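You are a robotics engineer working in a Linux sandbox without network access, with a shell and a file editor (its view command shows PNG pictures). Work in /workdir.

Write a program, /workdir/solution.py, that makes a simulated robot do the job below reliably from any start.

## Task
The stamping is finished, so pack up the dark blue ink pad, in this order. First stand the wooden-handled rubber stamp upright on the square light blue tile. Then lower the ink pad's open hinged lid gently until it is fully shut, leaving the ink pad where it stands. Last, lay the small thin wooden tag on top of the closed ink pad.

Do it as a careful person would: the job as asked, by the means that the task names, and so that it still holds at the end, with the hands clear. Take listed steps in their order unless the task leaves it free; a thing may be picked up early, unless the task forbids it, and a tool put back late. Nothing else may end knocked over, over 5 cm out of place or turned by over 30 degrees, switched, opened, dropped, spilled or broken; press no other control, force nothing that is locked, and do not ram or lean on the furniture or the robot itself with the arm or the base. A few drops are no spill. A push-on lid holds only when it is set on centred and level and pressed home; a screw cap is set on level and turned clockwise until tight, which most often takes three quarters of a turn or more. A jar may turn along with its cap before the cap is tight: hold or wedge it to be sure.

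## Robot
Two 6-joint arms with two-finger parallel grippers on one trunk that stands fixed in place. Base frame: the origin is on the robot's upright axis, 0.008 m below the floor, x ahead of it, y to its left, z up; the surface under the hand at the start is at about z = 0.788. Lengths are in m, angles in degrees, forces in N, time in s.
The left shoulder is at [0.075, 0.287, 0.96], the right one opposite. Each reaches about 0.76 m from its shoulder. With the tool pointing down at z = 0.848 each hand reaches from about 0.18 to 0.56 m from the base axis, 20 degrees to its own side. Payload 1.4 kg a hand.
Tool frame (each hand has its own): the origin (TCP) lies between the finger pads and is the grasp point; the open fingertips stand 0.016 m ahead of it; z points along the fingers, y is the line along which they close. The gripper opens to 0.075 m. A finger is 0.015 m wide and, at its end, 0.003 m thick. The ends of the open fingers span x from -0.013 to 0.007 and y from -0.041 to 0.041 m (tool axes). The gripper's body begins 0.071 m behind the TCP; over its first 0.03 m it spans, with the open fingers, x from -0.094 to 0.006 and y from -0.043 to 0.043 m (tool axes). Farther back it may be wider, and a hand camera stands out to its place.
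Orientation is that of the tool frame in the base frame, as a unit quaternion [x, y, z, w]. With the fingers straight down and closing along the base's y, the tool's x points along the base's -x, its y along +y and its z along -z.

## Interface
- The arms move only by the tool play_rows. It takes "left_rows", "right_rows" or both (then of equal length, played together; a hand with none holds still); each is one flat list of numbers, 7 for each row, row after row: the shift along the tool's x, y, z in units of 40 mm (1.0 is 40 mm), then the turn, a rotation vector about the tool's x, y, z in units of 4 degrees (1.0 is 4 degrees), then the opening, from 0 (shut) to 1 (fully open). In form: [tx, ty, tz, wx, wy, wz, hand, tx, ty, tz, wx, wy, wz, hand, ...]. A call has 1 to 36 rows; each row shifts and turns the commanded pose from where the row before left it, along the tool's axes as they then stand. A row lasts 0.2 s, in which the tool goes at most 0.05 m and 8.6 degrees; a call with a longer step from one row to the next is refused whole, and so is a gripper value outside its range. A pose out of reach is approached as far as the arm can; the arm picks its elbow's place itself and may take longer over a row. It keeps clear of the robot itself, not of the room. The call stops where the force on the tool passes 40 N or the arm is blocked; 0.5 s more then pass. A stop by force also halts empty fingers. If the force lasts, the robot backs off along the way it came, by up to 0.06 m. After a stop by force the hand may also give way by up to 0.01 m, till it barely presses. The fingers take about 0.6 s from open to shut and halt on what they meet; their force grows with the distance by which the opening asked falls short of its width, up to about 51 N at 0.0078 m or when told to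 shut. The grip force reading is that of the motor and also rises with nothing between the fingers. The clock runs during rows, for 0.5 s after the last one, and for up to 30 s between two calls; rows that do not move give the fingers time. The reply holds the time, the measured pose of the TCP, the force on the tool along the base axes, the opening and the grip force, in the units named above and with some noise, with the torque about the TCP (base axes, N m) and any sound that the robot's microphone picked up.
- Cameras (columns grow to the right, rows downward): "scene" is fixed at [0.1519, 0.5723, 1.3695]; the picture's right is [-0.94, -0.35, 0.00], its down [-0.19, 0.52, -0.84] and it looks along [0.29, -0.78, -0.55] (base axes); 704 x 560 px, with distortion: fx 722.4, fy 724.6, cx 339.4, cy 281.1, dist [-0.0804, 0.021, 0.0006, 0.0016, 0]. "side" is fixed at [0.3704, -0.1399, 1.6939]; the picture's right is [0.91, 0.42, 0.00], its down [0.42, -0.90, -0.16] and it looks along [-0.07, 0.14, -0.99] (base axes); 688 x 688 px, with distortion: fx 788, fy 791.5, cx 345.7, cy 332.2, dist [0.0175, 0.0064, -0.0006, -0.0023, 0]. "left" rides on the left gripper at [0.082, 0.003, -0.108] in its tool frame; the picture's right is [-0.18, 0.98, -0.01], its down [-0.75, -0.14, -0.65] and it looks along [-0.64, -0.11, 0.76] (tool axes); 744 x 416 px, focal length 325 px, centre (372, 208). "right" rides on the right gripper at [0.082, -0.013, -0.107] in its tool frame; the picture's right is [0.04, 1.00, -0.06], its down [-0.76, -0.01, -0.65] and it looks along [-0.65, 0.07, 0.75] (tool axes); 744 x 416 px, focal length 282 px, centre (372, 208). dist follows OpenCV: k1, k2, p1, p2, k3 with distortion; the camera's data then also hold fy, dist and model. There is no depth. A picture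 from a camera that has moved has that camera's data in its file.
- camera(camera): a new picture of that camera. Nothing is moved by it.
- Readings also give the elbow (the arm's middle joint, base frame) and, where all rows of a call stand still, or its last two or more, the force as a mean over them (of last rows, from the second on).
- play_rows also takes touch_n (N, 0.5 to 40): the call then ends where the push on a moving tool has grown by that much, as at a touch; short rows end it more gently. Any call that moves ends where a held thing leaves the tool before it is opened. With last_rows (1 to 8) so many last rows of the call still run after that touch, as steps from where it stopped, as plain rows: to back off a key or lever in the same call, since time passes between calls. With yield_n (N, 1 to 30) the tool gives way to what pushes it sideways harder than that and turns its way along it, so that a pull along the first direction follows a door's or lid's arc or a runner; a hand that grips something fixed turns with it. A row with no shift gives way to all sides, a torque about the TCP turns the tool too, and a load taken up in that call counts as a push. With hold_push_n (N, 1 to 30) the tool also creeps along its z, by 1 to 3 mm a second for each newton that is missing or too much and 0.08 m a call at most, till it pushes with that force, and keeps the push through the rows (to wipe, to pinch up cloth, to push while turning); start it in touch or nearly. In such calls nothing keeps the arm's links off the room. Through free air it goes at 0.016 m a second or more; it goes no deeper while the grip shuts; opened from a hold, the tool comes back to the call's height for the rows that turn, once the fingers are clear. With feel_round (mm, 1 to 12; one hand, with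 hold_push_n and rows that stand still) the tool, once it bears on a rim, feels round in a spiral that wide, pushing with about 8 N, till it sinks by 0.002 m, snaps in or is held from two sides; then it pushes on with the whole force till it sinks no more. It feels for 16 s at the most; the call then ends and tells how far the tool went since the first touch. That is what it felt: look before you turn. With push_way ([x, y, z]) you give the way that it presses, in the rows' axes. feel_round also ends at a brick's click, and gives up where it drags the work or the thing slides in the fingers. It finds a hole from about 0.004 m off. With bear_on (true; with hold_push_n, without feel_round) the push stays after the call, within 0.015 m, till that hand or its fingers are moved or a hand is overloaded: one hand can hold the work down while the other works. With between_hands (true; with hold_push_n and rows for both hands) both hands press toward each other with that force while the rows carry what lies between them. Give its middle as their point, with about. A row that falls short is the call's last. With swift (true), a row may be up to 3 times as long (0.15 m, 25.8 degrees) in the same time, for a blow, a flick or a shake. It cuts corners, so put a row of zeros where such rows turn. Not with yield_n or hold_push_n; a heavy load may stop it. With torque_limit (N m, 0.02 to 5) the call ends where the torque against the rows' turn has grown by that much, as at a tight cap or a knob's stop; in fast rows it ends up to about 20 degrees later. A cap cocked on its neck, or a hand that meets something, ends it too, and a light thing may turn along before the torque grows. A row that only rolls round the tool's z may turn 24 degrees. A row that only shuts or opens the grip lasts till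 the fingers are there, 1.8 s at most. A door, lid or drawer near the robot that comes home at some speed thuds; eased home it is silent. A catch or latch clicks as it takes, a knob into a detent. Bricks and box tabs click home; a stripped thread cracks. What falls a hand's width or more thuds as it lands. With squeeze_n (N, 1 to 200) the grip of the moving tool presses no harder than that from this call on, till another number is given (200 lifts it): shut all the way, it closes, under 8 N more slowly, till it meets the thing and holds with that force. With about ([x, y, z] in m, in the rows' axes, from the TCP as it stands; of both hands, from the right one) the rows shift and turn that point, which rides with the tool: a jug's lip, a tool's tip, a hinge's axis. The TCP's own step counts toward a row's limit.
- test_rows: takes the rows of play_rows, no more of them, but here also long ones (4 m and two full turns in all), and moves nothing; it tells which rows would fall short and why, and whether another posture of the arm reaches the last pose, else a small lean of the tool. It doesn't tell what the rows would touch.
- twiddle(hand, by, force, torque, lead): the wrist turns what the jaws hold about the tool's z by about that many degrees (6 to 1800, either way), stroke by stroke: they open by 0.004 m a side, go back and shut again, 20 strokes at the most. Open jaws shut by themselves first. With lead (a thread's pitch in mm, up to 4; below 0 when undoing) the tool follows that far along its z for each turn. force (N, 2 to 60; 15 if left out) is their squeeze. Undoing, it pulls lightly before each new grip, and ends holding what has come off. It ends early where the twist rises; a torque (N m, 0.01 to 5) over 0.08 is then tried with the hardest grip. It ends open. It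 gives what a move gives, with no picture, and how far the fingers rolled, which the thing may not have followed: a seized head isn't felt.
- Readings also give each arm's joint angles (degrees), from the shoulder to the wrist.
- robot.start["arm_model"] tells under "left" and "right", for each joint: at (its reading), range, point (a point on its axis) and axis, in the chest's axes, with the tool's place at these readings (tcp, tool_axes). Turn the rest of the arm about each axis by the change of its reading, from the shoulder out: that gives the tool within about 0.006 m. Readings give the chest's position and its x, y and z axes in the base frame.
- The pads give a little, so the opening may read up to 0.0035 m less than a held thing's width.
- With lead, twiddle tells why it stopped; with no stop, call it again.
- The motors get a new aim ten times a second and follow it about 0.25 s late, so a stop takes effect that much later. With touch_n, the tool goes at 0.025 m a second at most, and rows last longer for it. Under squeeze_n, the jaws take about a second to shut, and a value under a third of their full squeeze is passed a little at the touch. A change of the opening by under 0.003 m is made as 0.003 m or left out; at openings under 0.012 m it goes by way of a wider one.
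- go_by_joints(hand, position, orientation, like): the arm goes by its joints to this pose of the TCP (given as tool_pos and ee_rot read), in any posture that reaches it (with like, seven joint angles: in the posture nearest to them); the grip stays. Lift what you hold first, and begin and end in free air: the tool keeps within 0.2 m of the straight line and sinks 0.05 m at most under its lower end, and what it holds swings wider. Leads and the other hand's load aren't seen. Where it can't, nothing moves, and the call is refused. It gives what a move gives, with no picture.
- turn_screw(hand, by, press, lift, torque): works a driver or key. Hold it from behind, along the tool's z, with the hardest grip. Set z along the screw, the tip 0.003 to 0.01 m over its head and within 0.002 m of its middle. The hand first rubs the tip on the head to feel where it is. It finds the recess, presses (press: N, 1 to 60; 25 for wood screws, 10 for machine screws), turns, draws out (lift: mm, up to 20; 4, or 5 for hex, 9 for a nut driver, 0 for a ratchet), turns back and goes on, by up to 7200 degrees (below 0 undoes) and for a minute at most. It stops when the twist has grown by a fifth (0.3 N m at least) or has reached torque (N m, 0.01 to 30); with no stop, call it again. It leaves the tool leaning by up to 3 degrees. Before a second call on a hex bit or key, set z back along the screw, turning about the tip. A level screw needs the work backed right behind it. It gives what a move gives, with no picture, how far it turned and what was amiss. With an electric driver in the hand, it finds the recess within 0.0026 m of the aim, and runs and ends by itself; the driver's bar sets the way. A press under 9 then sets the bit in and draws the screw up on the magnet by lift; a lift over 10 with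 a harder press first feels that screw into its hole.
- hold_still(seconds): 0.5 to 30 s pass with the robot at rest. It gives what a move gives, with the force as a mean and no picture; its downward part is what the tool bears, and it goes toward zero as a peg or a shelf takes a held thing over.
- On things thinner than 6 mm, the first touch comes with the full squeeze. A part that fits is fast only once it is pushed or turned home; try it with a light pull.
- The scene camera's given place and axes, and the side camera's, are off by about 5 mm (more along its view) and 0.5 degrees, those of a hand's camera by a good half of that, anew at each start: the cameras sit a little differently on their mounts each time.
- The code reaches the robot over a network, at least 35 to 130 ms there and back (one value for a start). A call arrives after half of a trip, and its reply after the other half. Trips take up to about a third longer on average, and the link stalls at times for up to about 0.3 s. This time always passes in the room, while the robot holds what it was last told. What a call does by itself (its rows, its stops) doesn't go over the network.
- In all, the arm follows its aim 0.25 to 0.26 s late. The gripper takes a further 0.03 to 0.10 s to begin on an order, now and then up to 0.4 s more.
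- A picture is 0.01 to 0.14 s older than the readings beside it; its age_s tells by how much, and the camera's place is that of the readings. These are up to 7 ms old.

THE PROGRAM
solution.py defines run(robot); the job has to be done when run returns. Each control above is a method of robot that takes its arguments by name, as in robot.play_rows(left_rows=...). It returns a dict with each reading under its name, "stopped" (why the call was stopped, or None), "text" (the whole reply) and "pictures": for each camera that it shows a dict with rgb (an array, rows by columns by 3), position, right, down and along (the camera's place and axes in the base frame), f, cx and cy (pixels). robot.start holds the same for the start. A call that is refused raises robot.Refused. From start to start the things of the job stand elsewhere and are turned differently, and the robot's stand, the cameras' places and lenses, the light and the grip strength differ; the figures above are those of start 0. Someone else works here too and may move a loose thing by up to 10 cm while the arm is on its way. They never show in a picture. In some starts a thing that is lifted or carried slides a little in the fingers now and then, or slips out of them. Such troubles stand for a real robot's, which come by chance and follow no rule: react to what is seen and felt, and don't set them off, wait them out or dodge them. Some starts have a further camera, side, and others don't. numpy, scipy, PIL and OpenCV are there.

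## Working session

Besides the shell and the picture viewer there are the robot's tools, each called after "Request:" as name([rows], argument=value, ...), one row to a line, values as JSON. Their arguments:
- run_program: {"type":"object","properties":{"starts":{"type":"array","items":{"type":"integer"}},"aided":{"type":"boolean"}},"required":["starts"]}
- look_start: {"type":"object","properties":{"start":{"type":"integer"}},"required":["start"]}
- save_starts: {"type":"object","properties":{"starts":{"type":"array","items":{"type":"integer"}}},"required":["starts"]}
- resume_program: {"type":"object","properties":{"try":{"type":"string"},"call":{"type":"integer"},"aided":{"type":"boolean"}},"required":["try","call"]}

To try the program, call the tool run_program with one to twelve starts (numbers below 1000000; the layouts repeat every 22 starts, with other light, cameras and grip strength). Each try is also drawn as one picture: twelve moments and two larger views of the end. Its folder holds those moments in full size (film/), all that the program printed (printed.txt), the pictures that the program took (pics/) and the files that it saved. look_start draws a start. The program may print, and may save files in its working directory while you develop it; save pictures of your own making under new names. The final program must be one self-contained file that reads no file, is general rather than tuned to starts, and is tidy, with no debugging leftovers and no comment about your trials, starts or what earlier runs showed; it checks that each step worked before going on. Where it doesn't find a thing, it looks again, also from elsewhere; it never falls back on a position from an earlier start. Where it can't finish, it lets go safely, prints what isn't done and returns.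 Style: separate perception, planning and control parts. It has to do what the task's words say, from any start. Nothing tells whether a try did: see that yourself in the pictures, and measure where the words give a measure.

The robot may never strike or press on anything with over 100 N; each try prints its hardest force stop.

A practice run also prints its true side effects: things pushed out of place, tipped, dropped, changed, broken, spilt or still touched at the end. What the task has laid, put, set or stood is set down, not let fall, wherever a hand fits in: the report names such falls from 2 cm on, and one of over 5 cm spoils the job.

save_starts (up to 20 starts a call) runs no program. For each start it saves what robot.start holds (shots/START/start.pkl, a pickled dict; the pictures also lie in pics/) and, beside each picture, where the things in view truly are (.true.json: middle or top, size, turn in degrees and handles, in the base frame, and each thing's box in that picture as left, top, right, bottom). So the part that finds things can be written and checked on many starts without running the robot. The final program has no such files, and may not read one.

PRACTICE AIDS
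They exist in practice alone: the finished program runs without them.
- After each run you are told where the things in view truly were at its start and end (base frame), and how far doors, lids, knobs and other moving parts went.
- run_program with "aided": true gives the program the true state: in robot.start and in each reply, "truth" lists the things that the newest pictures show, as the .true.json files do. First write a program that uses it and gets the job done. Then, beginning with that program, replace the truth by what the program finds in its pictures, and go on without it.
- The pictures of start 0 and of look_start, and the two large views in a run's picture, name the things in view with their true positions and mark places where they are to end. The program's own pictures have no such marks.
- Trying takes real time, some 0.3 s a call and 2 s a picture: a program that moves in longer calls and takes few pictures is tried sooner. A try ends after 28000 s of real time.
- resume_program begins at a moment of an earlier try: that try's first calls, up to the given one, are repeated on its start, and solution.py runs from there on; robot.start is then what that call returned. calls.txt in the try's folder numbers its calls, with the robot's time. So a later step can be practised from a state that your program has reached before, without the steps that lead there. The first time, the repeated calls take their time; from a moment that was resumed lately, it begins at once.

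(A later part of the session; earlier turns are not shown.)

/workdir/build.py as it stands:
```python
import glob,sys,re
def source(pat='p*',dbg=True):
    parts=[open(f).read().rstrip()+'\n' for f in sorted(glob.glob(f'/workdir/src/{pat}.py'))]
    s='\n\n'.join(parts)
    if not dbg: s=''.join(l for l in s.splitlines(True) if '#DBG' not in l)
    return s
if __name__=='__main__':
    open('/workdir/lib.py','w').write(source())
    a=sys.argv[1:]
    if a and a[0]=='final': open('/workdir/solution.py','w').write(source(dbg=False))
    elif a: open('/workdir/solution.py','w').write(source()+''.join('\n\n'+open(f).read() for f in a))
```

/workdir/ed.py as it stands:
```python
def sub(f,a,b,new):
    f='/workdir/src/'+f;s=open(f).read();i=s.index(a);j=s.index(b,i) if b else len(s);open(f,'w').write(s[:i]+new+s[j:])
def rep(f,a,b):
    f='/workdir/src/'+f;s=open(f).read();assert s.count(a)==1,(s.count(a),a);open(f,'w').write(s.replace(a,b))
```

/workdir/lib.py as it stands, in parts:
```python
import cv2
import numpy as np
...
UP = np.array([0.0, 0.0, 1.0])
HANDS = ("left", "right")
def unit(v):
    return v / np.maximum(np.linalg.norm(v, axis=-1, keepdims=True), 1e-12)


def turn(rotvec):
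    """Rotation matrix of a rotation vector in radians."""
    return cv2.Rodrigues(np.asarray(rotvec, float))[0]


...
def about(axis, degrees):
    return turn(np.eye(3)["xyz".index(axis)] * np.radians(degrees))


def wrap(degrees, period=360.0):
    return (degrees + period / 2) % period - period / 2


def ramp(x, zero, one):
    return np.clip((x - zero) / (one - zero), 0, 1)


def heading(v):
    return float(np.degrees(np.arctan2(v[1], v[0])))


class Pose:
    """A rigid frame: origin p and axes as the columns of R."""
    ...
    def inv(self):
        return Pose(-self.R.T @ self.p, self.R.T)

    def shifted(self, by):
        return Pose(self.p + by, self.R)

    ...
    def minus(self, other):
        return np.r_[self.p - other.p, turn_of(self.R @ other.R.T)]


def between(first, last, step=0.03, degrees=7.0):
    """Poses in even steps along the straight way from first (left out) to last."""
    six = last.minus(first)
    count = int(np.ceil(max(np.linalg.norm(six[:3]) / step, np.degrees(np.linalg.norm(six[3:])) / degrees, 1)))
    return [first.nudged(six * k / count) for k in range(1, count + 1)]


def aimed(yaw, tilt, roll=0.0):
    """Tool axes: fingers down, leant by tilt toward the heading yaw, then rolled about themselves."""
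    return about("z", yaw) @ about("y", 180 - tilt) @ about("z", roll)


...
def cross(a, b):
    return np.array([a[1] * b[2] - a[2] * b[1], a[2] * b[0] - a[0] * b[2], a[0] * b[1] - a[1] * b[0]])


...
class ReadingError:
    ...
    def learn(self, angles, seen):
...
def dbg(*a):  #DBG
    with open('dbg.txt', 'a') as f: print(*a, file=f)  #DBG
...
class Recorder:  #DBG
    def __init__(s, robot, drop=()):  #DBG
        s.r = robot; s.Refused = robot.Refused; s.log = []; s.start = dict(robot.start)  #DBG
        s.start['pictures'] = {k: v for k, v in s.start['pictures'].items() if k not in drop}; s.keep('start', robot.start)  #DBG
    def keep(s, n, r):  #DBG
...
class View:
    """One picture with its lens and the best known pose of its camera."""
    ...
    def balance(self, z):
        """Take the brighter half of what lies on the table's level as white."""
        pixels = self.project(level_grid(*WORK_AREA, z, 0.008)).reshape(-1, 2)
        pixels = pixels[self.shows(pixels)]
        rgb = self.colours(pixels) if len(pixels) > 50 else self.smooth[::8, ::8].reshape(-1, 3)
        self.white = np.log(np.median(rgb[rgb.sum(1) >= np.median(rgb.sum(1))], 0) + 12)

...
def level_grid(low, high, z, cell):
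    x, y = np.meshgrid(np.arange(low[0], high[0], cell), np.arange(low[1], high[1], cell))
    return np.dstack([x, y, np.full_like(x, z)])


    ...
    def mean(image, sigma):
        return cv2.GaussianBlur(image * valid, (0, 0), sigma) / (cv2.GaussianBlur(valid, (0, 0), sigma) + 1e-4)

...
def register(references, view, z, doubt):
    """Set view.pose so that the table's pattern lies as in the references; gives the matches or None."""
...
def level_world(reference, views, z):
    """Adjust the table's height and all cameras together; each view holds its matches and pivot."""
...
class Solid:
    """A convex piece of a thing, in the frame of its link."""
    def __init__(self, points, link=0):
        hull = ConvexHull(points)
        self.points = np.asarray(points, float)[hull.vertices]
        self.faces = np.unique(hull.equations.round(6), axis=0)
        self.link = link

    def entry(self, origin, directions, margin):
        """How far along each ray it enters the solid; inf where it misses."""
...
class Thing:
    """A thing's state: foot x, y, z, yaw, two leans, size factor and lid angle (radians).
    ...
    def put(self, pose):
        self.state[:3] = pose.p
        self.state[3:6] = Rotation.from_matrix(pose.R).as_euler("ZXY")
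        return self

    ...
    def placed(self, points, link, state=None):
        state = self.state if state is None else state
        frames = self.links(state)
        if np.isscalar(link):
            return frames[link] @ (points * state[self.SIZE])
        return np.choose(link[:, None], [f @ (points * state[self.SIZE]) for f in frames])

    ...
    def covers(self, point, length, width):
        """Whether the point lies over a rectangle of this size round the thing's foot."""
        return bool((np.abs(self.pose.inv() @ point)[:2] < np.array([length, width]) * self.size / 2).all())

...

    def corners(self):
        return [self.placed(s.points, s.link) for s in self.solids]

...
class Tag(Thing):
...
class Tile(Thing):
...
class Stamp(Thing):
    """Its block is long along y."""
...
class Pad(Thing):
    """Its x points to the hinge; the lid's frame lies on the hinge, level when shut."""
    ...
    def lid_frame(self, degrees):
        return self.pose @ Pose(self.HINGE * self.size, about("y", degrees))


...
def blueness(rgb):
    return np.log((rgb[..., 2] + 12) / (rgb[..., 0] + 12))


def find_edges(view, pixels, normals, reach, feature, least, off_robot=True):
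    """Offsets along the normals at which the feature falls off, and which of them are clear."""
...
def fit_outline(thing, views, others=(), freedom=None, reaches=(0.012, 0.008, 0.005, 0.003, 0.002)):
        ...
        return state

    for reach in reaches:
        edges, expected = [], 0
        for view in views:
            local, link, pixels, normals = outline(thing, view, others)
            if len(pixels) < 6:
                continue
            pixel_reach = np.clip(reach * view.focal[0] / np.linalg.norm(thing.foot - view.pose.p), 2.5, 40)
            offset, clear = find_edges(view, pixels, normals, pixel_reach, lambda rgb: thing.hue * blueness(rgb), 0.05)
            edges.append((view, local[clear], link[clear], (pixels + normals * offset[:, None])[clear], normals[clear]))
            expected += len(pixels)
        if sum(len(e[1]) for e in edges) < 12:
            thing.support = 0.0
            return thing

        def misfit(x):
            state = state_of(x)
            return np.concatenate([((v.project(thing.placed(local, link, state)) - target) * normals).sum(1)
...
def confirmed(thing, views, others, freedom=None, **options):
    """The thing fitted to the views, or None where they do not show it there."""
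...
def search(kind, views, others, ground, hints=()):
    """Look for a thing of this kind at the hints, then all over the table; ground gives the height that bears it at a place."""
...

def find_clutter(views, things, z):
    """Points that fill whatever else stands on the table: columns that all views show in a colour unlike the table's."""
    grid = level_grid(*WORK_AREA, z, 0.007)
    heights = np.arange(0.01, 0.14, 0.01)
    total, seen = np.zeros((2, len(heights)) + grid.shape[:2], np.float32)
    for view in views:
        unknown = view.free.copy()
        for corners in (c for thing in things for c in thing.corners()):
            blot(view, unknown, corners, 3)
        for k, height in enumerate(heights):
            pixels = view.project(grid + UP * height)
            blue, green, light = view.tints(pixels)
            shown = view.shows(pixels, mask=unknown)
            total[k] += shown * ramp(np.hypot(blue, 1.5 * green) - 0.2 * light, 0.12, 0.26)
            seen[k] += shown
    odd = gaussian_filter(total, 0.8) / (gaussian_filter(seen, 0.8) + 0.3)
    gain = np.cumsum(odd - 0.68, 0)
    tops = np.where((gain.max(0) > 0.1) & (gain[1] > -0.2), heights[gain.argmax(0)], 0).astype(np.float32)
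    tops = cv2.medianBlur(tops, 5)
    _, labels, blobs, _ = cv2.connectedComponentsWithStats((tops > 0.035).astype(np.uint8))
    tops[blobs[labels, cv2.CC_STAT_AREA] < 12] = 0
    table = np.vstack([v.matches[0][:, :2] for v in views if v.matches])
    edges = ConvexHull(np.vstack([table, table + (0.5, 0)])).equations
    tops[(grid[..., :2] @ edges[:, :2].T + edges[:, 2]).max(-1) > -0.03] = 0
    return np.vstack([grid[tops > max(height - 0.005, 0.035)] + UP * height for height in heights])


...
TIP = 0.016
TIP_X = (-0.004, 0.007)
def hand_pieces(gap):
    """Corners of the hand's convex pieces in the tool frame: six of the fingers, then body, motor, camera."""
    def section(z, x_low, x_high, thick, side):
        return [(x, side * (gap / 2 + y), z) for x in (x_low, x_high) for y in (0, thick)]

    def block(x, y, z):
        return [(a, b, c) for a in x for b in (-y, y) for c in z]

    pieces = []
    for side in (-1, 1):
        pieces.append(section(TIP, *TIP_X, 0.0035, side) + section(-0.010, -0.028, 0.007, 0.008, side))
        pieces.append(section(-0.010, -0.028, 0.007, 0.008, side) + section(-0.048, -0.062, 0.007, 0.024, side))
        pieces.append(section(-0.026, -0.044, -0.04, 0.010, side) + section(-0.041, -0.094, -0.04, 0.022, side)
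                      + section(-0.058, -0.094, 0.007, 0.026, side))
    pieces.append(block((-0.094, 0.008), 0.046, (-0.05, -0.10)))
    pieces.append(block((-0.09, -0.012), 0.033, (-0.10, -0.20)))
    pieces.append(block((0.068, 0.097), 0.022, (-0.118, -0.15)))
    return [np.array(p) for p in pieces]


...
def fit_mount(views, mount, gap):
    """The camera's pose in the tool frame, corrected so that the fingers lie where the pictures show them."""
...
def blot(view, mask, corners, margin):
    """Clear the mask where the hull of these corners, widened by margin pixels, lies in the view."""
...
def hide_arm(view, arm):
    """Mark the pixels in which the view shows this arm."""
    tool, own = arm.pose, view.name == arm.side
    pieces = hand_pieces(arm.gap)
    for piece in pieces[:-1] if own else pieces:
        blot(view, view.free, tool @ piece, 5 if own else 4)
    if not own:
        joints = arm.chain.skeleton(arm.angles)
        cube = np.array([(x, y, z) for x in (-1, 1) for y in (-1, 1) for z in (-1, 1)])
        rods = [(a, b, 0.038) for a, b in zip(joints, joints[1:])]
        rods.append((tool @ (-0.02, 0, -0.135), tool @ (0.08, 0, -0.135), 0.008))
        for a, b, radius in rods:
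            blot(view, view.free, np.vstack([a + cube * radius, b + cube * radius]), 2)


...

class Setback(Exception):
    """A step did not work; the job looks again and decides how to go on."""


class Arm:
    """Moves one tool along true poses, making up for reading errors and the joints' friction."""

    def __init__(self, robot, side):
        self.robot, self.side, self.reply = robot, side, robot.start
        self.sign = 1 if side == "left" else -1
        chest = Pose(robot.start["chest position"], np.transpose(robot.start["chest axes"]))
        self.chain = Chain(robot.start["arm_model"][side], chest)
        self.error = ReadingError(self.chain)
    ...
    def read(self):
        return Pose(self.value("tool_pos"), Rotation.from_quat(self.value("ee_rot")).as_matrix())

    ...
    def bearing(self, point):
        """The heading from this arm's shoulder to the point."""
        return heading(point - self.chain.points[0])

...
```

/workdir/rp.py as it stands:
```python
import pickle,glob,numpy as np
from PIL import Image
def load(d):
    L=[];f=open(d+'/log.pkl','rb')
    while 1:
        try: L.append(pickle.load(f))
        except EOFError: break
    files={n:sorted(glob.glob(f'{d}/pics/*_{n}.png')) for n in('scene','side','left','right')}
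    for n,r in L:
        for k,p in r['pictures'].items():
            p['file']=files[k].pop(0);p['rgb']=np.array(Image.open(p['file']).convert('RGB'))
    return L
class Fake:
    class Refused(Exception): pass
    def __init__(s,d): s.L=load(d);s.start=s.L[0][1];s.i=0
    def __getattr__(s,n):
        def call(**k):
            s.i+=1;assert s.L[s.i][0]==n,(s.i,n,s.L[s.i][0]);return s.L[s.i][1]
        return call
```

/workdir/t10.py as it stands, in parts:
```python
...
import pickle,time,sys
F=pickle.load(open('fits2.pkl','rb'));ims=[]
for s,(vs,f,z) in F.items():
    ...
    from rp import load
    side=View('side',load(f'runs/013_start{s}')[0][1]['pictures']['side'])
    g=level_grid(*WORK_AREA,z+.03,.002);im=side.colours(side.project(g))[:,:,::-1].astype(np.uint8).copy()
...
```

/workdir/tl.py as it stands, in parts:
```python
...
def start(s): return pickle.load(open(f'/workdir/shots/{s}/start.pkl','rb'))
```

View /workdir/v/a.png

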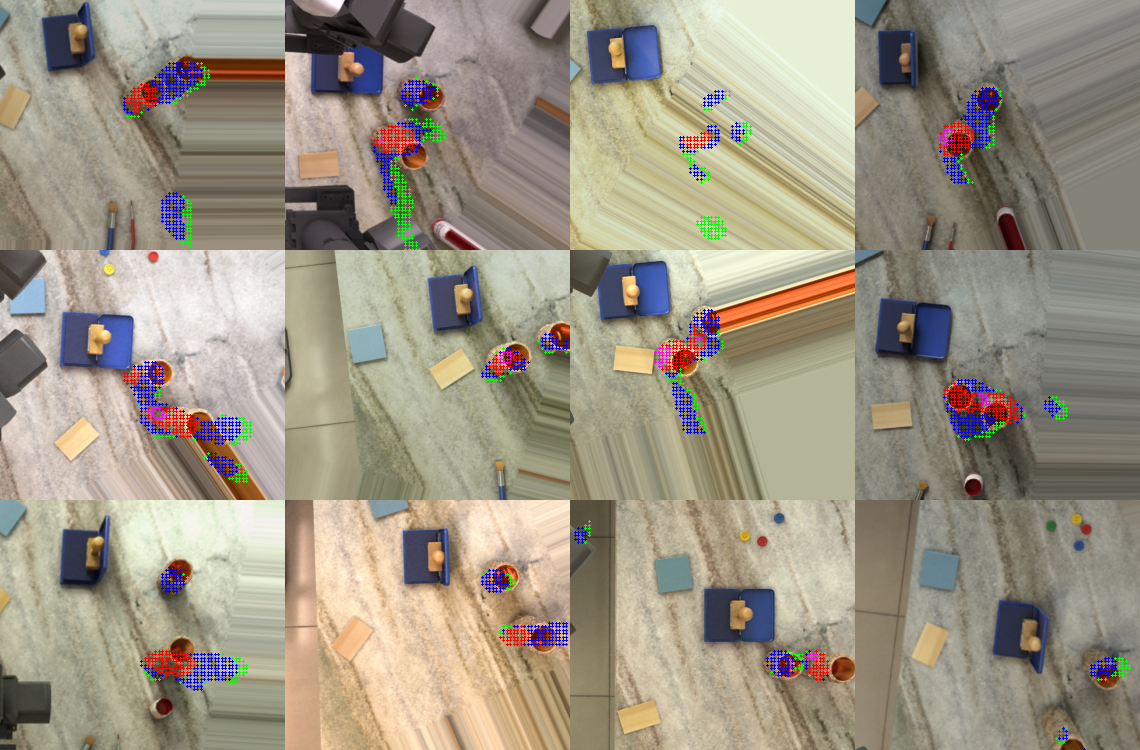

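```bash
cd /workdir && cat > src/p4_scene.py <<'E'
# =============================================================================
# Perception: what is known of the scene
# =============================================================================


class Setback(Exception):
    """A step did not work; the job looks again and decides how to go on."""


class Scene:
    """The table, the cameras tied to it, and the things on it."""

    KINDS = (Pad, Tile, Stamp, Tag)

    def __init__(self, robot, arms):
        self.robot, self.arms = robot, {arm.side: arm for arm in arms}
        pictures = robot.start["pictures"]
        self.z = 0.788
        self.fixed = {name: View(name, pictures[name]).given for name in ("scene", "side") if name in pictures}
        self.mounts = {arm.side: arm.read.inv() @ View(arm.side, pictures[arm.side]).given for arm in arms}
        self.references = []
        self.things = {}
        self.table = self.clutter = None

    def __getitem__(self, kind):
        if kind not in self.things:
            raise Setback(f"the {kind.name} is not to be seen")
        return self.things[kind]

    def others(self, *kinds):
        return [thing for kind, thing in self.things.items() if kind not in kinds]

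    def shoot(self, name):
        view = View(name, self.robot.camera(camera=name)["pictures"][name])
        if name in HANDS:
            arm = self.arms[name]
            view.pivot, view.angles = arm.read.p, arm.angles
            view.given, view.pose = arm.read @ self.mounts[name], arm.pose @ self.mounts[name]
        else:
            view.pose = self.fixed[name]
        for arm in self.arms.values():
            hide_arm(view, arm)
        view.balance(self.z)
        return view

    def calibrate(self, views):
        """Tie all cameras to the table; the first view is the scene camera's, and the hands are open in all."""
        reference, others = views[0], views[1:]
        for side in HANDS:
            own = [v for v in others if v.name == side]
            mount = fit_mount(own, self.mounts[side], self.arms[side].gap)
            for view in own:
                view.pose = view.given = view.given @ self.mounts[side].inv() @ mount
            self.mounts[side] = mount
        for view in others:
            view.matches = register([reference], view, self.z, (0.015, 0.08))
        tied = [v for v in others if v.matches]
        if not set(HANDS) <= {v.name for v in tied}:
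            raise Setback("the cameras do not agree on the table top")
        self.z = level_world(reference, tied, self.z)
        self.references = sorted([reference] + tied, key=lambda v: v.name in HANDS)
        self.table = Table(np.vstack([v.matches[0] for v in tied]))
        for view in self.references:
            if view.name in HANDS:
                self.learn_from(view)
            else:
                self.fixed[view.name] = view.pose
        dbg('calibrated', self.z, [v.name for v in tied])  #DBG

    def learn_from(self, view):
        self.arms[view.name].error.learn(view.angles, view.pose @ self.mounts[view.name].inv())

    def look(self, arms, fixed=True):
        """New views; that of a hand also tells where the hand truly is."""
        views = [self.shoot(name) for name in self.fixed if fixed]
        for arm in arms:
            view = self.shoot(arm.side)
            before = arm.pose  #DBG
            view.matches = (register(self.references, view, self.z, (0.004, 0.015))
                            or register(self.references, view, self.z, (0.015, 0.05)))
            if view.matches:
                self.learn_from(view)
                views.append(view)
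            dbg('look', arm.side, getattr(view, 'dbg', [0])[-1], view.matches is not None, arm.pose.minus(before) * np.repeat((1000, 57.3), 3))  #DBG
        return views

    def ground(self, kind, point):
        """The height of what would bear a thing of this kind at the point."""
        pad, tile = self.things.get(Pad), self.things.get(Tile)
        if kind in (Stamp, Tag) and pad and pad.covers(point, Pad.DEPTH, Pad.WIDTH):
            return self.z + (Pad.TOP if pad.lid < 20 else Pad.FELT) * pad.size
        if kind in (Stamp, Tag) and tile and tile.covers(point, Tile.SIDE, Tile.SIDE):
            return self.z + Tile.THICK * tile.size
        return self.z

    def refit(self, kind, views, freedom=None):
        """Whether the views show the thing about where it is thought to be; if so its place is brought up to date."""
        if kind not in self.things:
            return False
        freedom = np.array(freedom or kind.RESTING, float)
        freedom[Thing.SIZE] = 0.003
        found = confirmed(self.things[kind], views, self.others(kind), freedom)
        dbg('refit', kind.name, found and (found.pose.minus(self.things[kind].pose) * np.repeat((1000, 57.3), 3), 's%.2f c%.2f lid %.1f' % (found.support, found.colour, np.degrees(found.state[7]))))  #DBG
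        self.things[kind] = found or self.things[kind]
        return found is not None

    def find(self, kind, views):
        """Whether the views show the thing anywhere."""
        if self.refit(kind, views):
            return True
        bearers = self.others(Stamp, Tag) if kind in (Stamp, Tag) else []
        hints = [bearer.pose @ (x, 0, 0) for bearer in bearers for x in (0.018, -0.018)]
        found = search(kind, views, self.others(kind), lambda point: self.ground(kind, point), hints)
        dbg('search', kind.name, found and (found.foot * 1e3, np.degrees(found.state[[3, 4, 5, 7]]), 's%.2f c%.2f size %.3f' % (found.support, found.colour, found.size)))  #DBG
        if found:
            self.things[kind] = found
        return found is not None

    def map_clutter(self, views):
        self.clutter = find_clutter(views, self.others(), self.table, self.z)
E
cat > src/p5_plan.py <<'E'
# =============================================================================
# Planning: weighing ways to hold the hand
# =============================================================================

HAND_SKIN = np.vstack([Solid(piece).surface(0.011) for piece in hand_pieces(0.002)])
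FINGER_SIDE = np.sign(HAND_SKIN[:, 1:2]) * (HAND_SKIN[:, 2:] > -0.059) * (0, 1, 0)
FINGERTIPS = np.array([(x, y, TIP) for x in TIP_X for y in (-0.003, 0.003)])


def strain(arm, poses):
    """The cost of working near the arm's limits; inf beyond them."""
    room = min(arm.room(pose) for pose in poses)
    return 2.0 * ramp(room, 0.03, 0.0) ** 3 if room > 0 else np.inf


class Space:
    """What a hand has to keep clear of, leaving out the kinds of thing it is to touch."""

    def __init__(self, scene, *but):
        self.z = scene.z
        known = np.vstack([np.zeros((1, 3))] + [thing.surface() for thing in scene.others(*but)])
        rough = np.vstack([np.zeros((1, 3)), scene.clutter])
        self.trees = [(cKDTree(known), 5.0), (cKDTree(rough), 1.5)]
        self.points = np.vstack([known, rough])
        self.plan_view = cKDTree(self.points[:, :2])

    def crowding(self, poses, gap):
        worst = 0.0
        for pose in poses:
            skin = pose @ (HAND_SKIN + FINGER_SIDE * gap / 2)
            height = skin[HAND_SKIN[:, 2] < -0.02, 2].min() - self.z
            if height < 0.002 or skin[:, 2].min() < self.z - 0.004:
                return np.inf
            cost = 3.0 * ramp(height, 0.016, 0.002) ** 2
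            for tree, weight in self.trees:
                clear = tree.query(skin[skin[:, 2] < self.z + 0.16], distance_upper_bound=0.025)[0]
                cost += weight * (ramp(clear.min(initial=1.0), 0.025, 0.004) ** 2 + (clear < 0.008).sum() / 25)
            worst = max(worst, cost)
        return worst

    def top_near(self, point, radius):
        return self.points[self.plan_view.query_ball_point(point[:2], radius), 2].max(initial=self.z)


def cheapest(options, further):
    """Of (cost, option) pairs, the lowest cost with the option's further cost added, and that option."""
    best = (np.inf, None)
    for cost, option in sorted(options, key=lambda pair: pair[0]):
        if cost >= best[0]:
            break
        best = min(best, (cost + further(option), option), key=lambda pair: pair[0])
    return best


def backed(pose, back, up):
    return pose.shifted(UP * up - pose.R[:, 2] * back)


def overhead(pose, z):
    """The pose raised until the whole hand is above all that stands on the table."""
    return pose.shifted(UP * max(0.0, z + 0.13 - (pose @ HAND_SKIN)[:, 2].min()))


def tips_at(point, R):
    """The tool pose that sets the lowest part of the fingertips on the point."""
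    tips = FINGERTIPS @ R.T
    return Pose(point - tips[tips[:, 2] < tips[:, 2].min() + 0.0003].mean(0), R)


LOOKOUTS = ((0.26, 0.10, 0.24, 0), (0.35, 0.15, 0.22, 12), (0.46, 0.11, 0.22, 0), (0.31, 0.33, 0.22, 25))


def lookout(arm, z, station):
    """The pose for a station (ahead, aside, height, turn inward), looking down as steeply as the wrist can."""
    x, y, height, inward = station
    poses = [Pose((x, arm.sign * y, z + height), aimed(-arm.sign * inward, tilt)) for tilt in range(0, 45, 3)]
    return max(poses, key=lambda pose: min(arm.room(pose), 0.006))


# =============================================================================
# Planning: moving the stamp and the tag
# =============================================================================


@dataclass
class Grip:
    """The tool's pose in the thing's frame, the opening, how far back and up it waits, and the way to draw the thing free."""

    hold: Pose
    gap: float
    standoff: tuple
    away: np.ndarray


def stamp_grips(scene, arm):
    """Grips on the knob with their costs; beside a raised lid the fingers close along it."""
    stamp, pad = scene[Stamp], scene.things.get(Pad)
    knob = stamp.pose @ (UP * Stamp.KNOB * stamp.size)

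    def grip(point, R, gap=0.055, away=np.zeros(3)):
        return Grip(stamp.pose.inv() @ Pose(point, R), gap, (0.05, 0.005), away)

    if stamp.lean > 45:
        axis = heading(stamp.pose.R[:, 2])
        return [(abs(abs(tilt) - 35) / 100, grip(tips_at(np.r_[knob[:2], scene.z + 0.002], R).p + R[:, 2] * (0.008, 0.008, 0), R))
                for yaw in (0, 180) for tilt in range(-55, 56, 10) for R in [aimed(axis + yaw, tilt)]]
    if pad and 20 < pad.lid < 130 and pad.covers(knob, Pad.DEPTH + 0.02, Pad.WIDTH):
        back = -pad.pose.R[:, 0]
        return [((yaw / 10) ** 2 + (tilt - 54) / 50, grip(knob + back * 0.003, aimed(pad.yaw + yaw, tilt), 0.05 - abs(yaw) / 2000, back * 0.045))
                for yaw in range(-15, 16, 5) for tilt in (54, 58, 62, 66, 70)]
    return [(abs(yaw) / 200 + abs(tilt - 35) / 100, grip(knob, aimed(arm.bearing(knob) + yaw, tilt)))
            for yaw in range(-40, 41, 20) for tilt in (15, 25, 35, 45, 54, 60, 65, 70)]


def tag_grips(scene, arm):
    """Grips across the tag's width with the fingertips down on what bears it."""
    gap = Tag.WIDTH * scene[Tag].size + 0.018
    return [(abs(tilt - 10) / 100 + 0.3 * (tilt < 0) + (off / 0.025) ** 2,
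             Grip(tips_at(about("z", yaw) @ (-off, 0, 0), aimed(yaw, tilt)), gap, (0.015, 0.04), np.zeros(3)))
            for yaw in (0, 180) for tilt in (-40, -20, 0, 10, 20, 30, 38, 45, 51) for off in (0, 0.01, 0.02)]


def carry_way(space, thing, start, goal, bow):
    """Poses of a held thing from start to just above its goal, bowed sideways and as low as what lies beneath allows."""
    corners = thing.pose.inv() @ np.vstack(thing.corners())
    middle = (corners.min(0) + corners.max(0)) / 2
    side = cross(UP, unit(goal.p - start.p))
    way = between(start, goal, 0.012, 5.0)
    way = [pose.shifted(side * bow * np.sin(np.pi * (k + 1) / len(way))) for k, pose in enumerate(way)]
    radii = [np.linalg.norm((pose @ corners - pose @ middle)[:, :2], axis=1).max() + 0.012 for pose in way]
    floors = maximum_filter1d([space.top_near(pose @ middle, radius) for pose, radius in zip(way, radii)], 3)
    return [pose.shifted(UP * (floor + 0.011 - (pose @ corners)[:, 2].min())) for pose, floor in zip(way, floors)], floors.max()


def seat_on(bearer):
    """The frame in the middle of the tile's or the shut pad's top."""
    return bearer.pose.shifted(UP * bearer.size * (Pad.TOP if isinstance(bearer, Pad) else Tile.THICK))


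def goals_on(bearer):
    """Poses for a thing on the bearer with their costs; on the pad, lengthwise is best."""
    lengthwise = 0.5 * isinstance(bearer, Pad)
    return [(lengthwise * abs(wrap(yaw - 90, 180)) / 90, seat_on(bearer) @ Pose(R=about("z", yaw))) for yaw in range(0, 360, 15)]


def goals_between(scene, arms, kind, bearer):
    """Free spots on the table near both arms, with the thing turned to suit the arm that is nearer to the bearer."""
    space = Space(scene, kind)
    taker = min(arms, key=lambda arm: np.linalg.norm(bearer.foot - arm.chain.points[0]))
    spots = [spot for spot in level_grid((0.3, -0.2), (0.65, 0.21), scene.z, 0.025).reshape(-1, 3)
             if scene.table.depth(spot) > 0.06 and space.top_near(spot, 0.065) <= scene.z
             and np.linalg.norm(spot - scene[kind].foot) > 0.03]
    spots.sort(key=lambda spot: max(np.linalg.norm(spot - arm.chain.points[0]) for arm in arms))
    return [(0.02 * rank, Pose(spot, about("z", taker.bearing(spot) + yaw))) for rank, spot in enumerate(spots[:8]) for yaw in (0, 180)]


@dataclass
class Transfer:
    arm: object
    grip: Grip
    goal: Pose
    bow: float


def plan_transfer(scene, kind, grips, goals, bearer):
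    """The best of these (cost, arm, grip) and (cost, goal) choices; None if the arms can do none."""
    thing, around, at_goal = scene[kind], Space(scene, kind), Space(scene, kind, bearer)
    options = []
    for (grip_cost, arm, grip), (goal_cost, goal) in product(grips, goals):
        tool = goal @ grip.hold
        cost = grip_cost + goal_cost + strain(arm, [tool]) + 0.1 * np.linalg.norm(goal.minus(thing.pose)[3:])
        if np.isfinite(cost):
            cost += at_goal.crowding([tool, backed(tool, *grip.standoff)], grip.gap)
            options += [(cost + abs(bow), Transfer(arm, grip, goal, bow)) for bow in (0, 0.04, -0.04, 0.09, -0.09)]

    def carrying(plan):
        way, floor = carry_way(around, thing, thing.pose.shifted(plan.grip.away), plan.goal, plan.bow)
        tools = [pose @ plan.grip.hold for pose in way[::-2]]
        cost = 0.3 * strain(plan.arm, tools) + 30 * max(0.0, floor - scene.z - 0.025)
        return cost + 0.5 * at_goal.crowding(tools, plan.grip.gap - 0.018) if np.isfinite(cost) else cost

    cost, plan = cheapest(options, carrying)
    dbg('transfer', kind.name, '%.2f' % cost, plan and (plan.arm.side, plan.grip.hold.p * 1e3, 'tilt %.0f hd %.0f->%.0f' % (np.degrees(np.arccos(-plan.grip.hold.R[2, 2])), heading((thing.pose @ plan.grip.hold).R[:, 1]) - 90, heading((plan.goal @ plan.grip.hold).R[:, 1]) - 90), plan.goal.p * 1e3, plan.bow, 'room %.0f %.0f' % (plan.arm.room(thing.pose @ plan.grip.hold) * 1e3, plan.arm.room(plan.goal @ plan.grip.hold) * 1e3)))  #DBG
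    return plan


def feasible_grips(scene, arms, kind):
    """(cost, arm, grip) for each way in which an arm can take the thing where it lies."""
    thing, found = scene[kind], []
    spaces = [Space(scene, kind), Space(scene, kind, Pad)]
    for arm in arms:
        for cost, grip in (stamp_grips if kind is Stamp else tag_grips)(scene, arm):
            tool = thing.pose @ grip.hold
            poses = [tool, backed(tool, *grip.standoff)]
            cost += strain(arm, poses)
            if np.isfinite(cost):
                found.append((cost + spaces[bool(grip.away.any())].crowding(poses, grip.gap), arm, grip))
    return [choice for choice in found if np.isfinite(choice[0])]
E
cat > src/p6_lid.py <<'E'
# =============================================================================
# Planning: working the lid
# =============================================================================

UPRIGHT, ON_CATCH = 83.0, 3.0


@dataclass
class Clasp:
    """A shut hand bears on a side wall of the lid, so far from the hinge; two of them raise a lid that lies flat."""

    arm: object
    radius: float
    R: np.ndarray

    def inward(self, pad):
        return -self.arm.sign * pad.pose.R[:, 1]

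    def pose(self, pad, lid, press):
        tips, inward = FINGERTIPS @ self.R.T, self.inward(pad)
        touching = tips[np.argmax(tips @ inward)]
        depth = min(0.0042, 0.0075 - touching[2] + tips[:, 2].min())
        wall = pad.lid_frame(lid) @ (-self.radius, self.arm.sign * Pad.WIDTH / 2 * pad.size, depth)
        return Pose(wall - touching + inward * press, self.R)


def plan_clasps(scene, arms):
    """A clasp for each hand, as far from the hinge as both can reach with only a corner of the fingertips touching."""
    pad, space, pairs = scene[Pad], Space(scene, Pad), []
    for radius in (0.052, 0.045, 0.038, 0.032, 0.026, 0.02):
        best = []
        for arm in arms:
            options = []
            for yaw, tilt, roll in product((0, 10, 20, 30), range(35, 76, 5), (20, 35, 50, 65)):
                clasp = Clasp(arm, radius, aimed(arm.bearing(pad.pose @ (0.08, arm.sign * 0.054, 0)) - arm.sign * yaw, tilt, -arm.sign * roll))
                x, y, z = clasp.inward(pad) @ clasp.R
                pointed = min(x, abs(y), z - 0.17 * abs(y))
                overhang = (HAND_SKIN @ (x, y, z)).max()
                if pointed > 0.12 and overhang < 0.04:
                    options.append((strain(arm, [clasp.pose(pad, pad.lid, 0.008)]) + 4 * max(0.0, 0.4 - pointed)
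                                    + 40 * max(0.0, overhang - 0.025), clasp))
            best.append(cheapest(options, lambda c: space.crowding(
                [c.pose(pad, lid, press) for lid, press in ((pad.lid, -0.01), (pad.lid, 0), (130, 0), (UPRIGHT, 0))], 0.0)))
        pairs.append((sum(cost for cost, _ in best) + 0.07 / radius, [clasp for _, clasp in best]))
    cost, clasps = min(pairs, key=lambda pair: pair[0])
    dbg('clasps', ['%.1f' % p[0] for p in pairs], np.isfinite(cost) and [(c.radius, c.R[:, 2] * 100, c.R[:, 0] * 100, round(c.arm.room(c.pose(pad, pad.lid, 0.008)) * 1e3)) for c in clasps])  #DBG
    if np.isinf(cost):
        raise Setback("the hands cannot reach the lid's sides")
    return clasps


@dataclass
class Fork:
    """Open fingers lie loosely on both sides of the lid's lip: one tips it over, the other bears it down."""

    arm: object
    first_tilt: float
    last_tilt: float
    roll: float
    swing: float
    aside: float

    def place(self, pad, lid):
        """The tool's pose and opening when the lid has come down to this angle."""
        tilt = np.interp(lid, (25, 75), (self.last_tilt, self.first_tilt))
        overlap = np.interp(lid, (ON_CATCH, 12, 25), (0.001, 0.007, 0.011))
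        above = np.interp(lid, (45, 62, 90), (0.0, 0.006, 0.009))
        below = np.interp(lid, (30, 62), (0.012, 0.002)) + 0.006 * ramp(lid, pad.lid - 8, pad.lid)
        R = aimed(pad.yaw, tilt, self.roll)
        up, along = R[:, 1] * np.sign(R[2, 1]), R[:, 2]
        sin, cos = np.sin(np.radians(lid + tilt - 90)), np.cos(np.radians(lid + tilt - 90))
        depth = Pad.LID_DEPTH * sin + overlap / cos if sin > 0 else overlap
        high = above + (Pad.LID_DEPTH * cos if sin > 0 else (Pad.LID_DEPTH - depth * sin) / cos)
        low = min(0.0, (0.005 - depth * sin) / cos) - below
        lip = pad.lid_frame(lid) @ (-Pad.LID_LENGTH * pad.size, self.aside, 0)
        R = turn(up * np.radians(self.swing)) @ R
        tip = max((R @ (x, 0, TIP) for x in TIP_X), key=lambda corner: corner @ along)
        return Pose(lip + up * (high + low) / 2 + along * (depth + 0.001) - tip, R), high - low

    def waiting(self, pad):
        return backed(self.place(pad, pad.lid)[0], 0.045, 0.0)


def plan_fork(scene, arms):
    pad, space, options = scene[Pad], Space(scene, Pad), []
    for arm, first, last, roll, swing, aside in product(arms, range(20, 71, 8), (62, 66), (90, -90), (-15, 0, 10, 20, 30), (0, 0.028, -0.028)):
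        cost = first / 50 + (last - 62) / 20 + 0.1 * (roll < 0) + abs(swing - 10) / 50 + 8 * abs(aside)
        options.append((cost, Fork(arm, first, last, arm.sign * roll, -arm.sign * swing, aside)))

    def further(fork):
        poses = [fork.waiting(pad)] + [fork.place(pad, lid)[0] for lid in np.linspace(pad.lid, ON_CATCH, 5)]
        cost = strain(fork.arm, poses)
        return cost + space.crowding(poses + [backed(poses[-1], 0.015, 0.0)], 0.022) if np.isfinite(cost) else cost

    cost, fork = cheapest(options, further)
    dbg('fork %.2f' % cost, fork and (fork.arm.side, *list(vars(fork).values())[1:]))  #DBG
    if fork is None:
        raise Setback("no hand reaches the lid's lip")
    return fork


@dataclass
class Press:
    """Shut fingertips on the lid's top, near its lip."""

    arm: object
    R: np.ndarray
    aside: float

    def pose(self, pad):
        return tips_at(pad.lid_frame(np.clip(pad.lid, 0, 5)) @ (-0.058 * pad.size, self.aside, Pad.LID_DEPTH * pad.size), self.R)


def plan_press(scene, arms):
    pad, space, options = scene[Pad], Space(scene, Pad, Tag), []
    for arm, yaw, tilt, roll, aside in product(arms, (0, 25, -25), range(5, 62, 8), (0, 50, -50), (0, 0.02)):
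        press = Press(arm, aimed(arm.bearing(pad.foot) + yaw, tilt, roll), arm.sign * aside)
        poses = [press.pose(pad), backed(press.pose(pad), 0.02, 0.03)]
        options.append((tilt / 50 + (abs(yaw) + abs(roll)) / 150 + 10 * aside + strain(arm, poses), press))
    cost, press = cheapest(options, lambda p: space.crowding([p.pose(pad), backed(p.pose(pad), 0.02, 0.03)], 0.0))
    dbg('press %.2f' % cost, press and (press.arm.side, press.R[:, 2] * 100, press.R[:, 1] * 100, press.aside))  #DBG
    if press is None:
        raise Setback("no hand reaches the lid's top")
    return press
E
python3 - <<'E'
from ed import *
sub('p0_geom.py','import cv2','# =====','''from dataclasses import dataclass
from itertools import product

import cv2
import numpy as np
from scipy.ndimage import gaussian_filter, gaussian_filter1d, maximum_filter1d
from scipy.spatial import ConvexHull, cKDTree
from scipy.spatial.transform import Rotation

''')
sub('p7_arm.py','class Setback','class Arm','')
rep('p2b_find.py','def find_clutter(views, things, z):','''class Table:
    """The table top's extent, from spots of it that several cameras have matched."""

    def __init__(self, spots):
        spots = spots[:, :2]
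        spots = spots[cKDTree(spots).query(spots, 8)[0][:, -1] < 0.03]
        self.edges = ConvexHull(np.vstack([spots, spots + (0.5, 0)])).equations

    def depth(self, points):
        """How far inside its edges the points lie."""
        return -(points[..., :2] @ self.edges[:, :2].T + self.edges[:, 2]).max(-1)


def find_clutter(views, things, table, z):''')
sub('p2b_find.py','    table = np.vstack','    return np.vstack([grid','    tops[table.depth(grid) < 0.03] = 0\n')
rep('p2_shapes.py','''        self.link = link

''','''        self.triangles = np.asarray(points, float)[hull.simplices]
        self.link = link

    def surface(self, spacing):
        """Its corners and points spread over its faces."""
        shares = np.array([(a, b, 16 - a - b) for a in range(17) for b in range(17 - a)]) / 16
        points = np.vstack([self.points, *(shares @ self.triangles)])
        first = np.unique(np.round(points / spacing).astype(int), axis=0, return_index=True)[1]
        return points[np.union1d(first, np.arange(len(self.points)))]

''')
rep('p2_shapes.py','''    def corners(self):''','''    def surface(self):
        return np.vstack([self.placed(s.surface(0.007), s.link) for s in self.solids])

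    def corners(self):''')
rep('p2_shapes.py','''            pixel_reach = np.clip(reach * view.focal[0] / np.linalg.norm(thing.foot - view.pose.p), 2.5, 40)
            offset, clear = find_edges(view, pixels, normals, pixel_reach, lambda rgb: thing.hue * blueness(rgb), 0.05)
            edges.append((view, local[clear], link[clear], (pixels + normals * offset[:, None])[clear], normals[clear]))''','''            scale = view.focal[0] / np.linalg.norm(thing.foot - view.pose.p)
            offset, clear = find_edges(view, pixels, normals, np.clip(reach * scale, 2.5, 40), lambda rgb: thing.hue * blueness(rgb), 0.05)
            targets = pixels + normals * offset[:, None]
            edges.append((view, local[clear], link[clear], targets[clear], normals[clear] / max(1.0, 0.0008 * scale)))''')
rep('p3_hand.py','block((-0.094, 0.008), 0.046, (-0.05, -0.10))','block((-0.094, 0.008), 0.044, (-0.062, -0.10))')
rep('p3_hand.py','''    pieces.append(block((0.068,''','''    pieces.append(block((-0.02, 0.08), 0.008, (-0.127, -0.143)))
    pieces.append(block((0.068,''')
rep('p3_hand.py','body, motor, camera','body, motor, bracket, camera')
rep('p3_hand.py','''    for piece in pieces[:-1] if own else pieces:
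        blot(view, view.free, tool @ piece, 5 if own else 4)''','''    for piece in pieces[:6] + [pieces[6] + (0, 0, 0.012)] + pieces[6:8] if own else pieces:
        blot(view, view.free, tool @ piece, 5)''')
sub('p3_hand.py','        rods = [',None,'''        for a, b in zip(joints, joints[1:]):
            blot(view, view.free, np.vstack([a + cube * 0.038, b + cube * 0.038]), 2)
''')
E
python3 build.py; cat > t11.py <<'E'
import lib
from lib import *
from rp import *
import time,sys
lib.dbg=lambda *a: print('  ',*[str(x).replace('array','').replace('  ',' ') for x in a])
F=pickle.load(open('fits2.pkl','rb'))
for s,(vs,f,z) in F.items():
    if sys.argv[1:] and str(s) not in sys.argv[1:]: continue
    for v in vs: v.smooth=cv2.GaussianBlur(v.rgb.astype(np.float32),(0,0),.7)
    R=Fake(f'runs/013_start{s}');arms=[Arm(R,h) for h in HANDS];sc=Scene(R,arms);sc.z=z;sc.things={type(t):t for t in f}
    sc.table=Table(np.vstack([v.matches[0] for v in vs if v.matches]));sc.map_clutter(vs);print(s);t0=time.time()
    p=plan_transfer(sc,Stamp,feasible_grips(sc,arms,Stamp),goals_on(sc[Tile]),Tile);sc[Stamp].put(p.goal)
    if sc[Pad].lid>120:
        try: plan_clasps(sc,arms)
        except Setback: pass
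        sc[Pad].state[7]=1.45
    plan_fork(sc,arms);sc[Pad].state[7]=.06;plan_press(sc,arms);sc[Pad].state[7]=0
    g=feasible_grips(sc,arms,Tag)
    plan_transfer(sc,Tag,g,goals_on(sc[Pad]),Pad) or plan_transfer(sc,Tag,g,goals_between(sc,arms,Tag,sc[Pad]),None)
    print('   %.1fs'%(time.time()-t0))
E
python3 t11.py
```

```text
1
   transfer stamp 0.01 ('left', ([-3. , 0. , 55.2]), 'tilt 54 hd -7->-11', ([ 354.7, -153.6, 786.5]), 0, 'room 46 69')
   fork inf NoneTraceback (most recent call last):
  File "/workdir/t11.py", line 17, in <module>
    plan_fork(sc,arms);sc[Pad].state[7]=.06;plan_press(sc,arms);sc[Pad].state[7]=0
    ~~~~~~~~~^^^^^^^^^
  File "/workdir/lib.py", line 1389, in plan_fork
    raise Setback("no hand reaches the lid's lip")
lib.Setback: no hand reaches the lid's lip
```

```bash
cd /workdir && python3 - <<'E'
from ed import *
rep('p6_lid.py','above = np.interp(lid, (45, 62, 90)','below = np.interp(lid, (45, 62, 90)')
rep('p6_lid.py','below = np.interp(lid, (30, 62)','above = np.interp(lid, (30, 62)')
E
python3 build.py; python3 t11.py
```

```text
1
   transfer stamp 0.01 ('left', ([-3. , 0. , 55.2]), 'tilt 54 hd -7->-11', ([ 354.7, -153.6, 786.5]), 0, 'room 46 69')
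   fork 2.78 ('left', 28, 62, 90, -30, 0.028)
   press 0.26 ('right', ([ 20.6,  9. , -97.4]), ([-39.9, 91.7,  0. ]), 0)
   transfer tag 0.06 ('right', ([-4.1, 0. , 17. ]), 'tilt 10 hd -243->83', ([ 512.4, -103.3, 796.4]), 0, 'room 46 30')
   4.4s
10
   transfer stamp 0.01 ('left', ([ 0. , 0. , 55.7]), 'tilt 35 hd -38->-43', ([293.1, -40.7, 782.2]), 0, 'room 57 83')
   clasps ['6.8', '6.9', '6.5', '6.3', '6.3', '6.5'] [(0.032, ([ 65.8, -39.3, -64.3]), ([-74.6, -22.2, -62.8]), 107), (0.032, ([ 61.6, 54. , -57.4]), ([-78. , 52.1, -34.6]), 93)]
   fork 1.82 ('left', 36, 62, 90, -10, -0.028)
   press 0.19 ('right', ([ 7.5,  4.4, -99.6]), ([-50.8, 86.1,  0. ]), 0)
   transfer tag 0.39 ('left', ([-1.9, 0. , 17.4]), 'tilt 30 hd -5->-89', ([478.9, -52.8, 792.4]), -0.04, 'room 91 35')
   5.1s
13
   transfer stamp 0.00 ('left', ([ 0., 0., 55.]), 'tilt 35 hd -43->-41', ([343.1, -48. , 789.9]), 0, 'room 64 98')
   clasps ['1.4', '1.6', '1.9', '2.2', '2.7', '3.5'] [(0.052, ([ 57.8, -58. , -57.4]), ([-81.3, -46.8, -34.6]), 96), (0.052, ([ 59.2, 48.6, -64.3]), ([-78.5, 52.8, -32.4]), 92)]
   fork 4.19 ('right', 52, 62, 90, 10, -0.028)
   press 0.10 ('right', ([ 7.5,  4.4, -99.6]), ([-50.1, 86.5,  0. ]), 0)
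   transfer tag 0.17 ('right', ([ 4.1, 0. , 17. ]), 'tilt 10 hd -232->-260', ([445.4, -76.8, 799.8]), 0.04, 'room 50 52')
   4.8s
16
   transfer stamp 0.00 ('left', ([-3. , 0. , 55.6]), 'tilt 54 hd -2->-1', ([ 390. , -172.6, 780.5]), 0, 'room 77 49')
   fork 0.41 ('right', 20, 62, -90, 10, 0)
   press 0.10 ('right', ([ 7.4,  4.5, -99.6]), ([-52. , 85.4,  0. ]), 0)
   transfer tag 0.08 ('right', ([ 4.1, 0. , 17. ]), 'tilt 10 hd -224->88', ([453.2, -60.5, 790.7]), 0, 'room 49 53')
   2.0s
18
   transfer stamp 0.01 ('right', ([ 0. , 0. , 55.7]), 'tilt 35 hd 30->25', ([440.8, -97.1, 788.7]), 0, 'room 31 90')
   clasps ['6.5', '5.2', '4.7', '3.3', '3.3', '3.9'] [(0.032, ([ 68.2, -45.4, -57.4]), ([-70.4, -62. , -34.6]), 94), (0.032, ([ 45.7, 61.5, -64.3]), ([-88.9, 32.3, -32.4]), 52)]
   fork 0.92 ('right', 36, 62, -90, 0, 0)
   press 0.58 ('left', ([ 41.1, -25.8, -87.5]), ([53.1, 84.7, 0. ]), 0)
   transfer tag 0.39 ('left', ([-1.9, 0. , 17.4]), 'tilt 30 hd -42->-57', ([546.1, -4.6, 799. ]), 0, 'room 99 31')
   2.6s
19
   transfer stamp 0.44 ('right', ([-3. , -0. , 55.9]), 'tilt 66 hd -7->-10', ([540. ,  6.7, 790.5]), 0, 'room 16 61')
   fork 2.03 ('right', 52, 62, -90, 30, -0.028)
   press 1.06 ('right', ([ 75.4, 26.2, -60.2]), ([-32.8, 94.5,  0. ]), 0)
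   transfer tag inf None
   transfer tag 2.96 ('left', ([-18. ,  0. , 15.5]), 'tilt 51 hd -33->40', ([575. , 125. , 785.1]), -0.04, 'room 13 61')
   2.0s
21
   transfer stamp 0.01 ('right', ([ 0. , 0. , 55.1]), 'tilt 35 hd 25->29', ([ 396.5, -215.8, 783.3]), 0, 'room 112 59')
   clasps ['11.7', '11.4', '11.4', '11.2', '10.8', '10.5'] [(0.02, ([ 66.9, -47.2, -57.4]), ([-71.5, -19.8, -67.1]), 99), (0.02, ([ 46.1, 34.2, -81.9]), ([-81.8, 52.1, -24.2]), 108)]
   fork 0.40 ('right', 20, 62, -90, 10, 0)
   press 0.10 ('right', ([ 7.8,  3.9, -99.6]), ([-44.8, 89.4,  0. ]), 0)
   transfer tag 0.78 ('left', ([-8. , 0. , 15.5]), 'tilt 51 hd 6->-80', ([469.5, -94.6, 793.1]), -0.09, 'room 82 83')
   3.1s
4
   transfer stamp 0.00 ('right', ([ 0. , 0. , 55.9]), 'tilt 35 hd 32->30', ([ 389.6, -204.1, 783.5]), 0, 'room 106 57')
   clasps ['6.0', '5.3', '4.7', '4.4', '4.2', '4.4'] [(0.026, ([ 71.3, -40.3, -57.4]), ([-65.7, -67. , -34.6]), 80), (0.026, ([ 54.7, 53.7, -64.3]), ([-82.9, 45.7, -32.4]), 98)]
   fork 0.40 ('right', 20, 62, -90, 10, 0)
   press 0.16 ('right', ([ 7.3,  4.8, -99.6]), ([-55.3, 83.3,  0. ]), 0)
   transfer tag 0.28 ('left', ([ 1.1, 0. , 17.4]), 'tilt 20 hd -6->-84', ([464.1, -31.8, 793.7]), -0.04, 'room 96 32')
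   2.4s
5
   transfer stamp 0.01 ('left', ([-3. , -0. , 55.3]), 'tilt 54 hd 3->6', ([ 383.7, -164.1, 792.7]), 0, 'room 34 36')
   fork 1.43 ('left', 28, 62, 90, -30, 0.028)
   press 0.42 ('right', ([ 32.4, 15.4, -93.4]), ([-42.9, 90.3,  0. ]), 0)
   transfer tag 0.30 ('right', ([-1.9, 0. , 17.4]), 'tilt 30 hd -233->-267', ([540.1, -72. , 802.7]), 0, 'room 50 23')
   2.9s
6
   transfer stamp 0.00 ('right', ([-3. , -0. , 55.3]), 'tilt 54 hd -2->-2', ([ 574.9, -182.8, 788.5]), 0, 'room 31 99')
   fork 1.04 ('right', 52, 62, -90, 10, 0)
   press 0.74 ('right', ([ 55.6, 22.9, -79.9]), ([-38.1, 92.4,  0. ]), 0)
   transfer tag 1.00 ('left', ([-18. ,  0. , 15.5]), 'tilt 51 hd -54->-32', ([646.2, -58.2, 798.2]), 0, 'room 84 25')
   1.3s
7
   transfer stamp 0.31 ('left', ([ 0., 0., 55.]), 'tilt 65 hd -21->-15', ([590.1, -40.4, 797.3]), 0, 'room 31 95')
   clasps ['inf', 'inf', 'inf', 'inf', 'inf', 'inf'] False
   fork 1.44 ('left', 52, 62, -90, 0, 0)
   press 1.06 ('left', ([ 74. , -30.1, -60.2]), ([37.7, 92.6, 0. ]), 0)
   transfer tag 0.89 ('left', ([-8. , 0. , 15.5]), 'tilt 51 hd -17->-30', ([688.8, 44.1, 807.4]), 0, 'room 70 21')
   1.8s
8
   transfer stamp 0.25 ('left', ([-3. , 0. , 55.8]), 'tilt 66 hd 6->9', ([545.7, -33.6, 784.4]), 0, 'room 26 60')
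   fork 1.78 ('left', 60, 62, 90, -10, 0.028)
   press 0.92 ('left', ([ 67.1, -22.4, -70.7]), ([31.7, 94.8, 0. ]), 0)
   transfer tag 0.86 ('left', ([ 8. , -0. , 15.5]), 'tilt 51 hd -67->-24', ([699.1, 86.2, 794.5]), 0, 'room 71 27')
   1.9s
```

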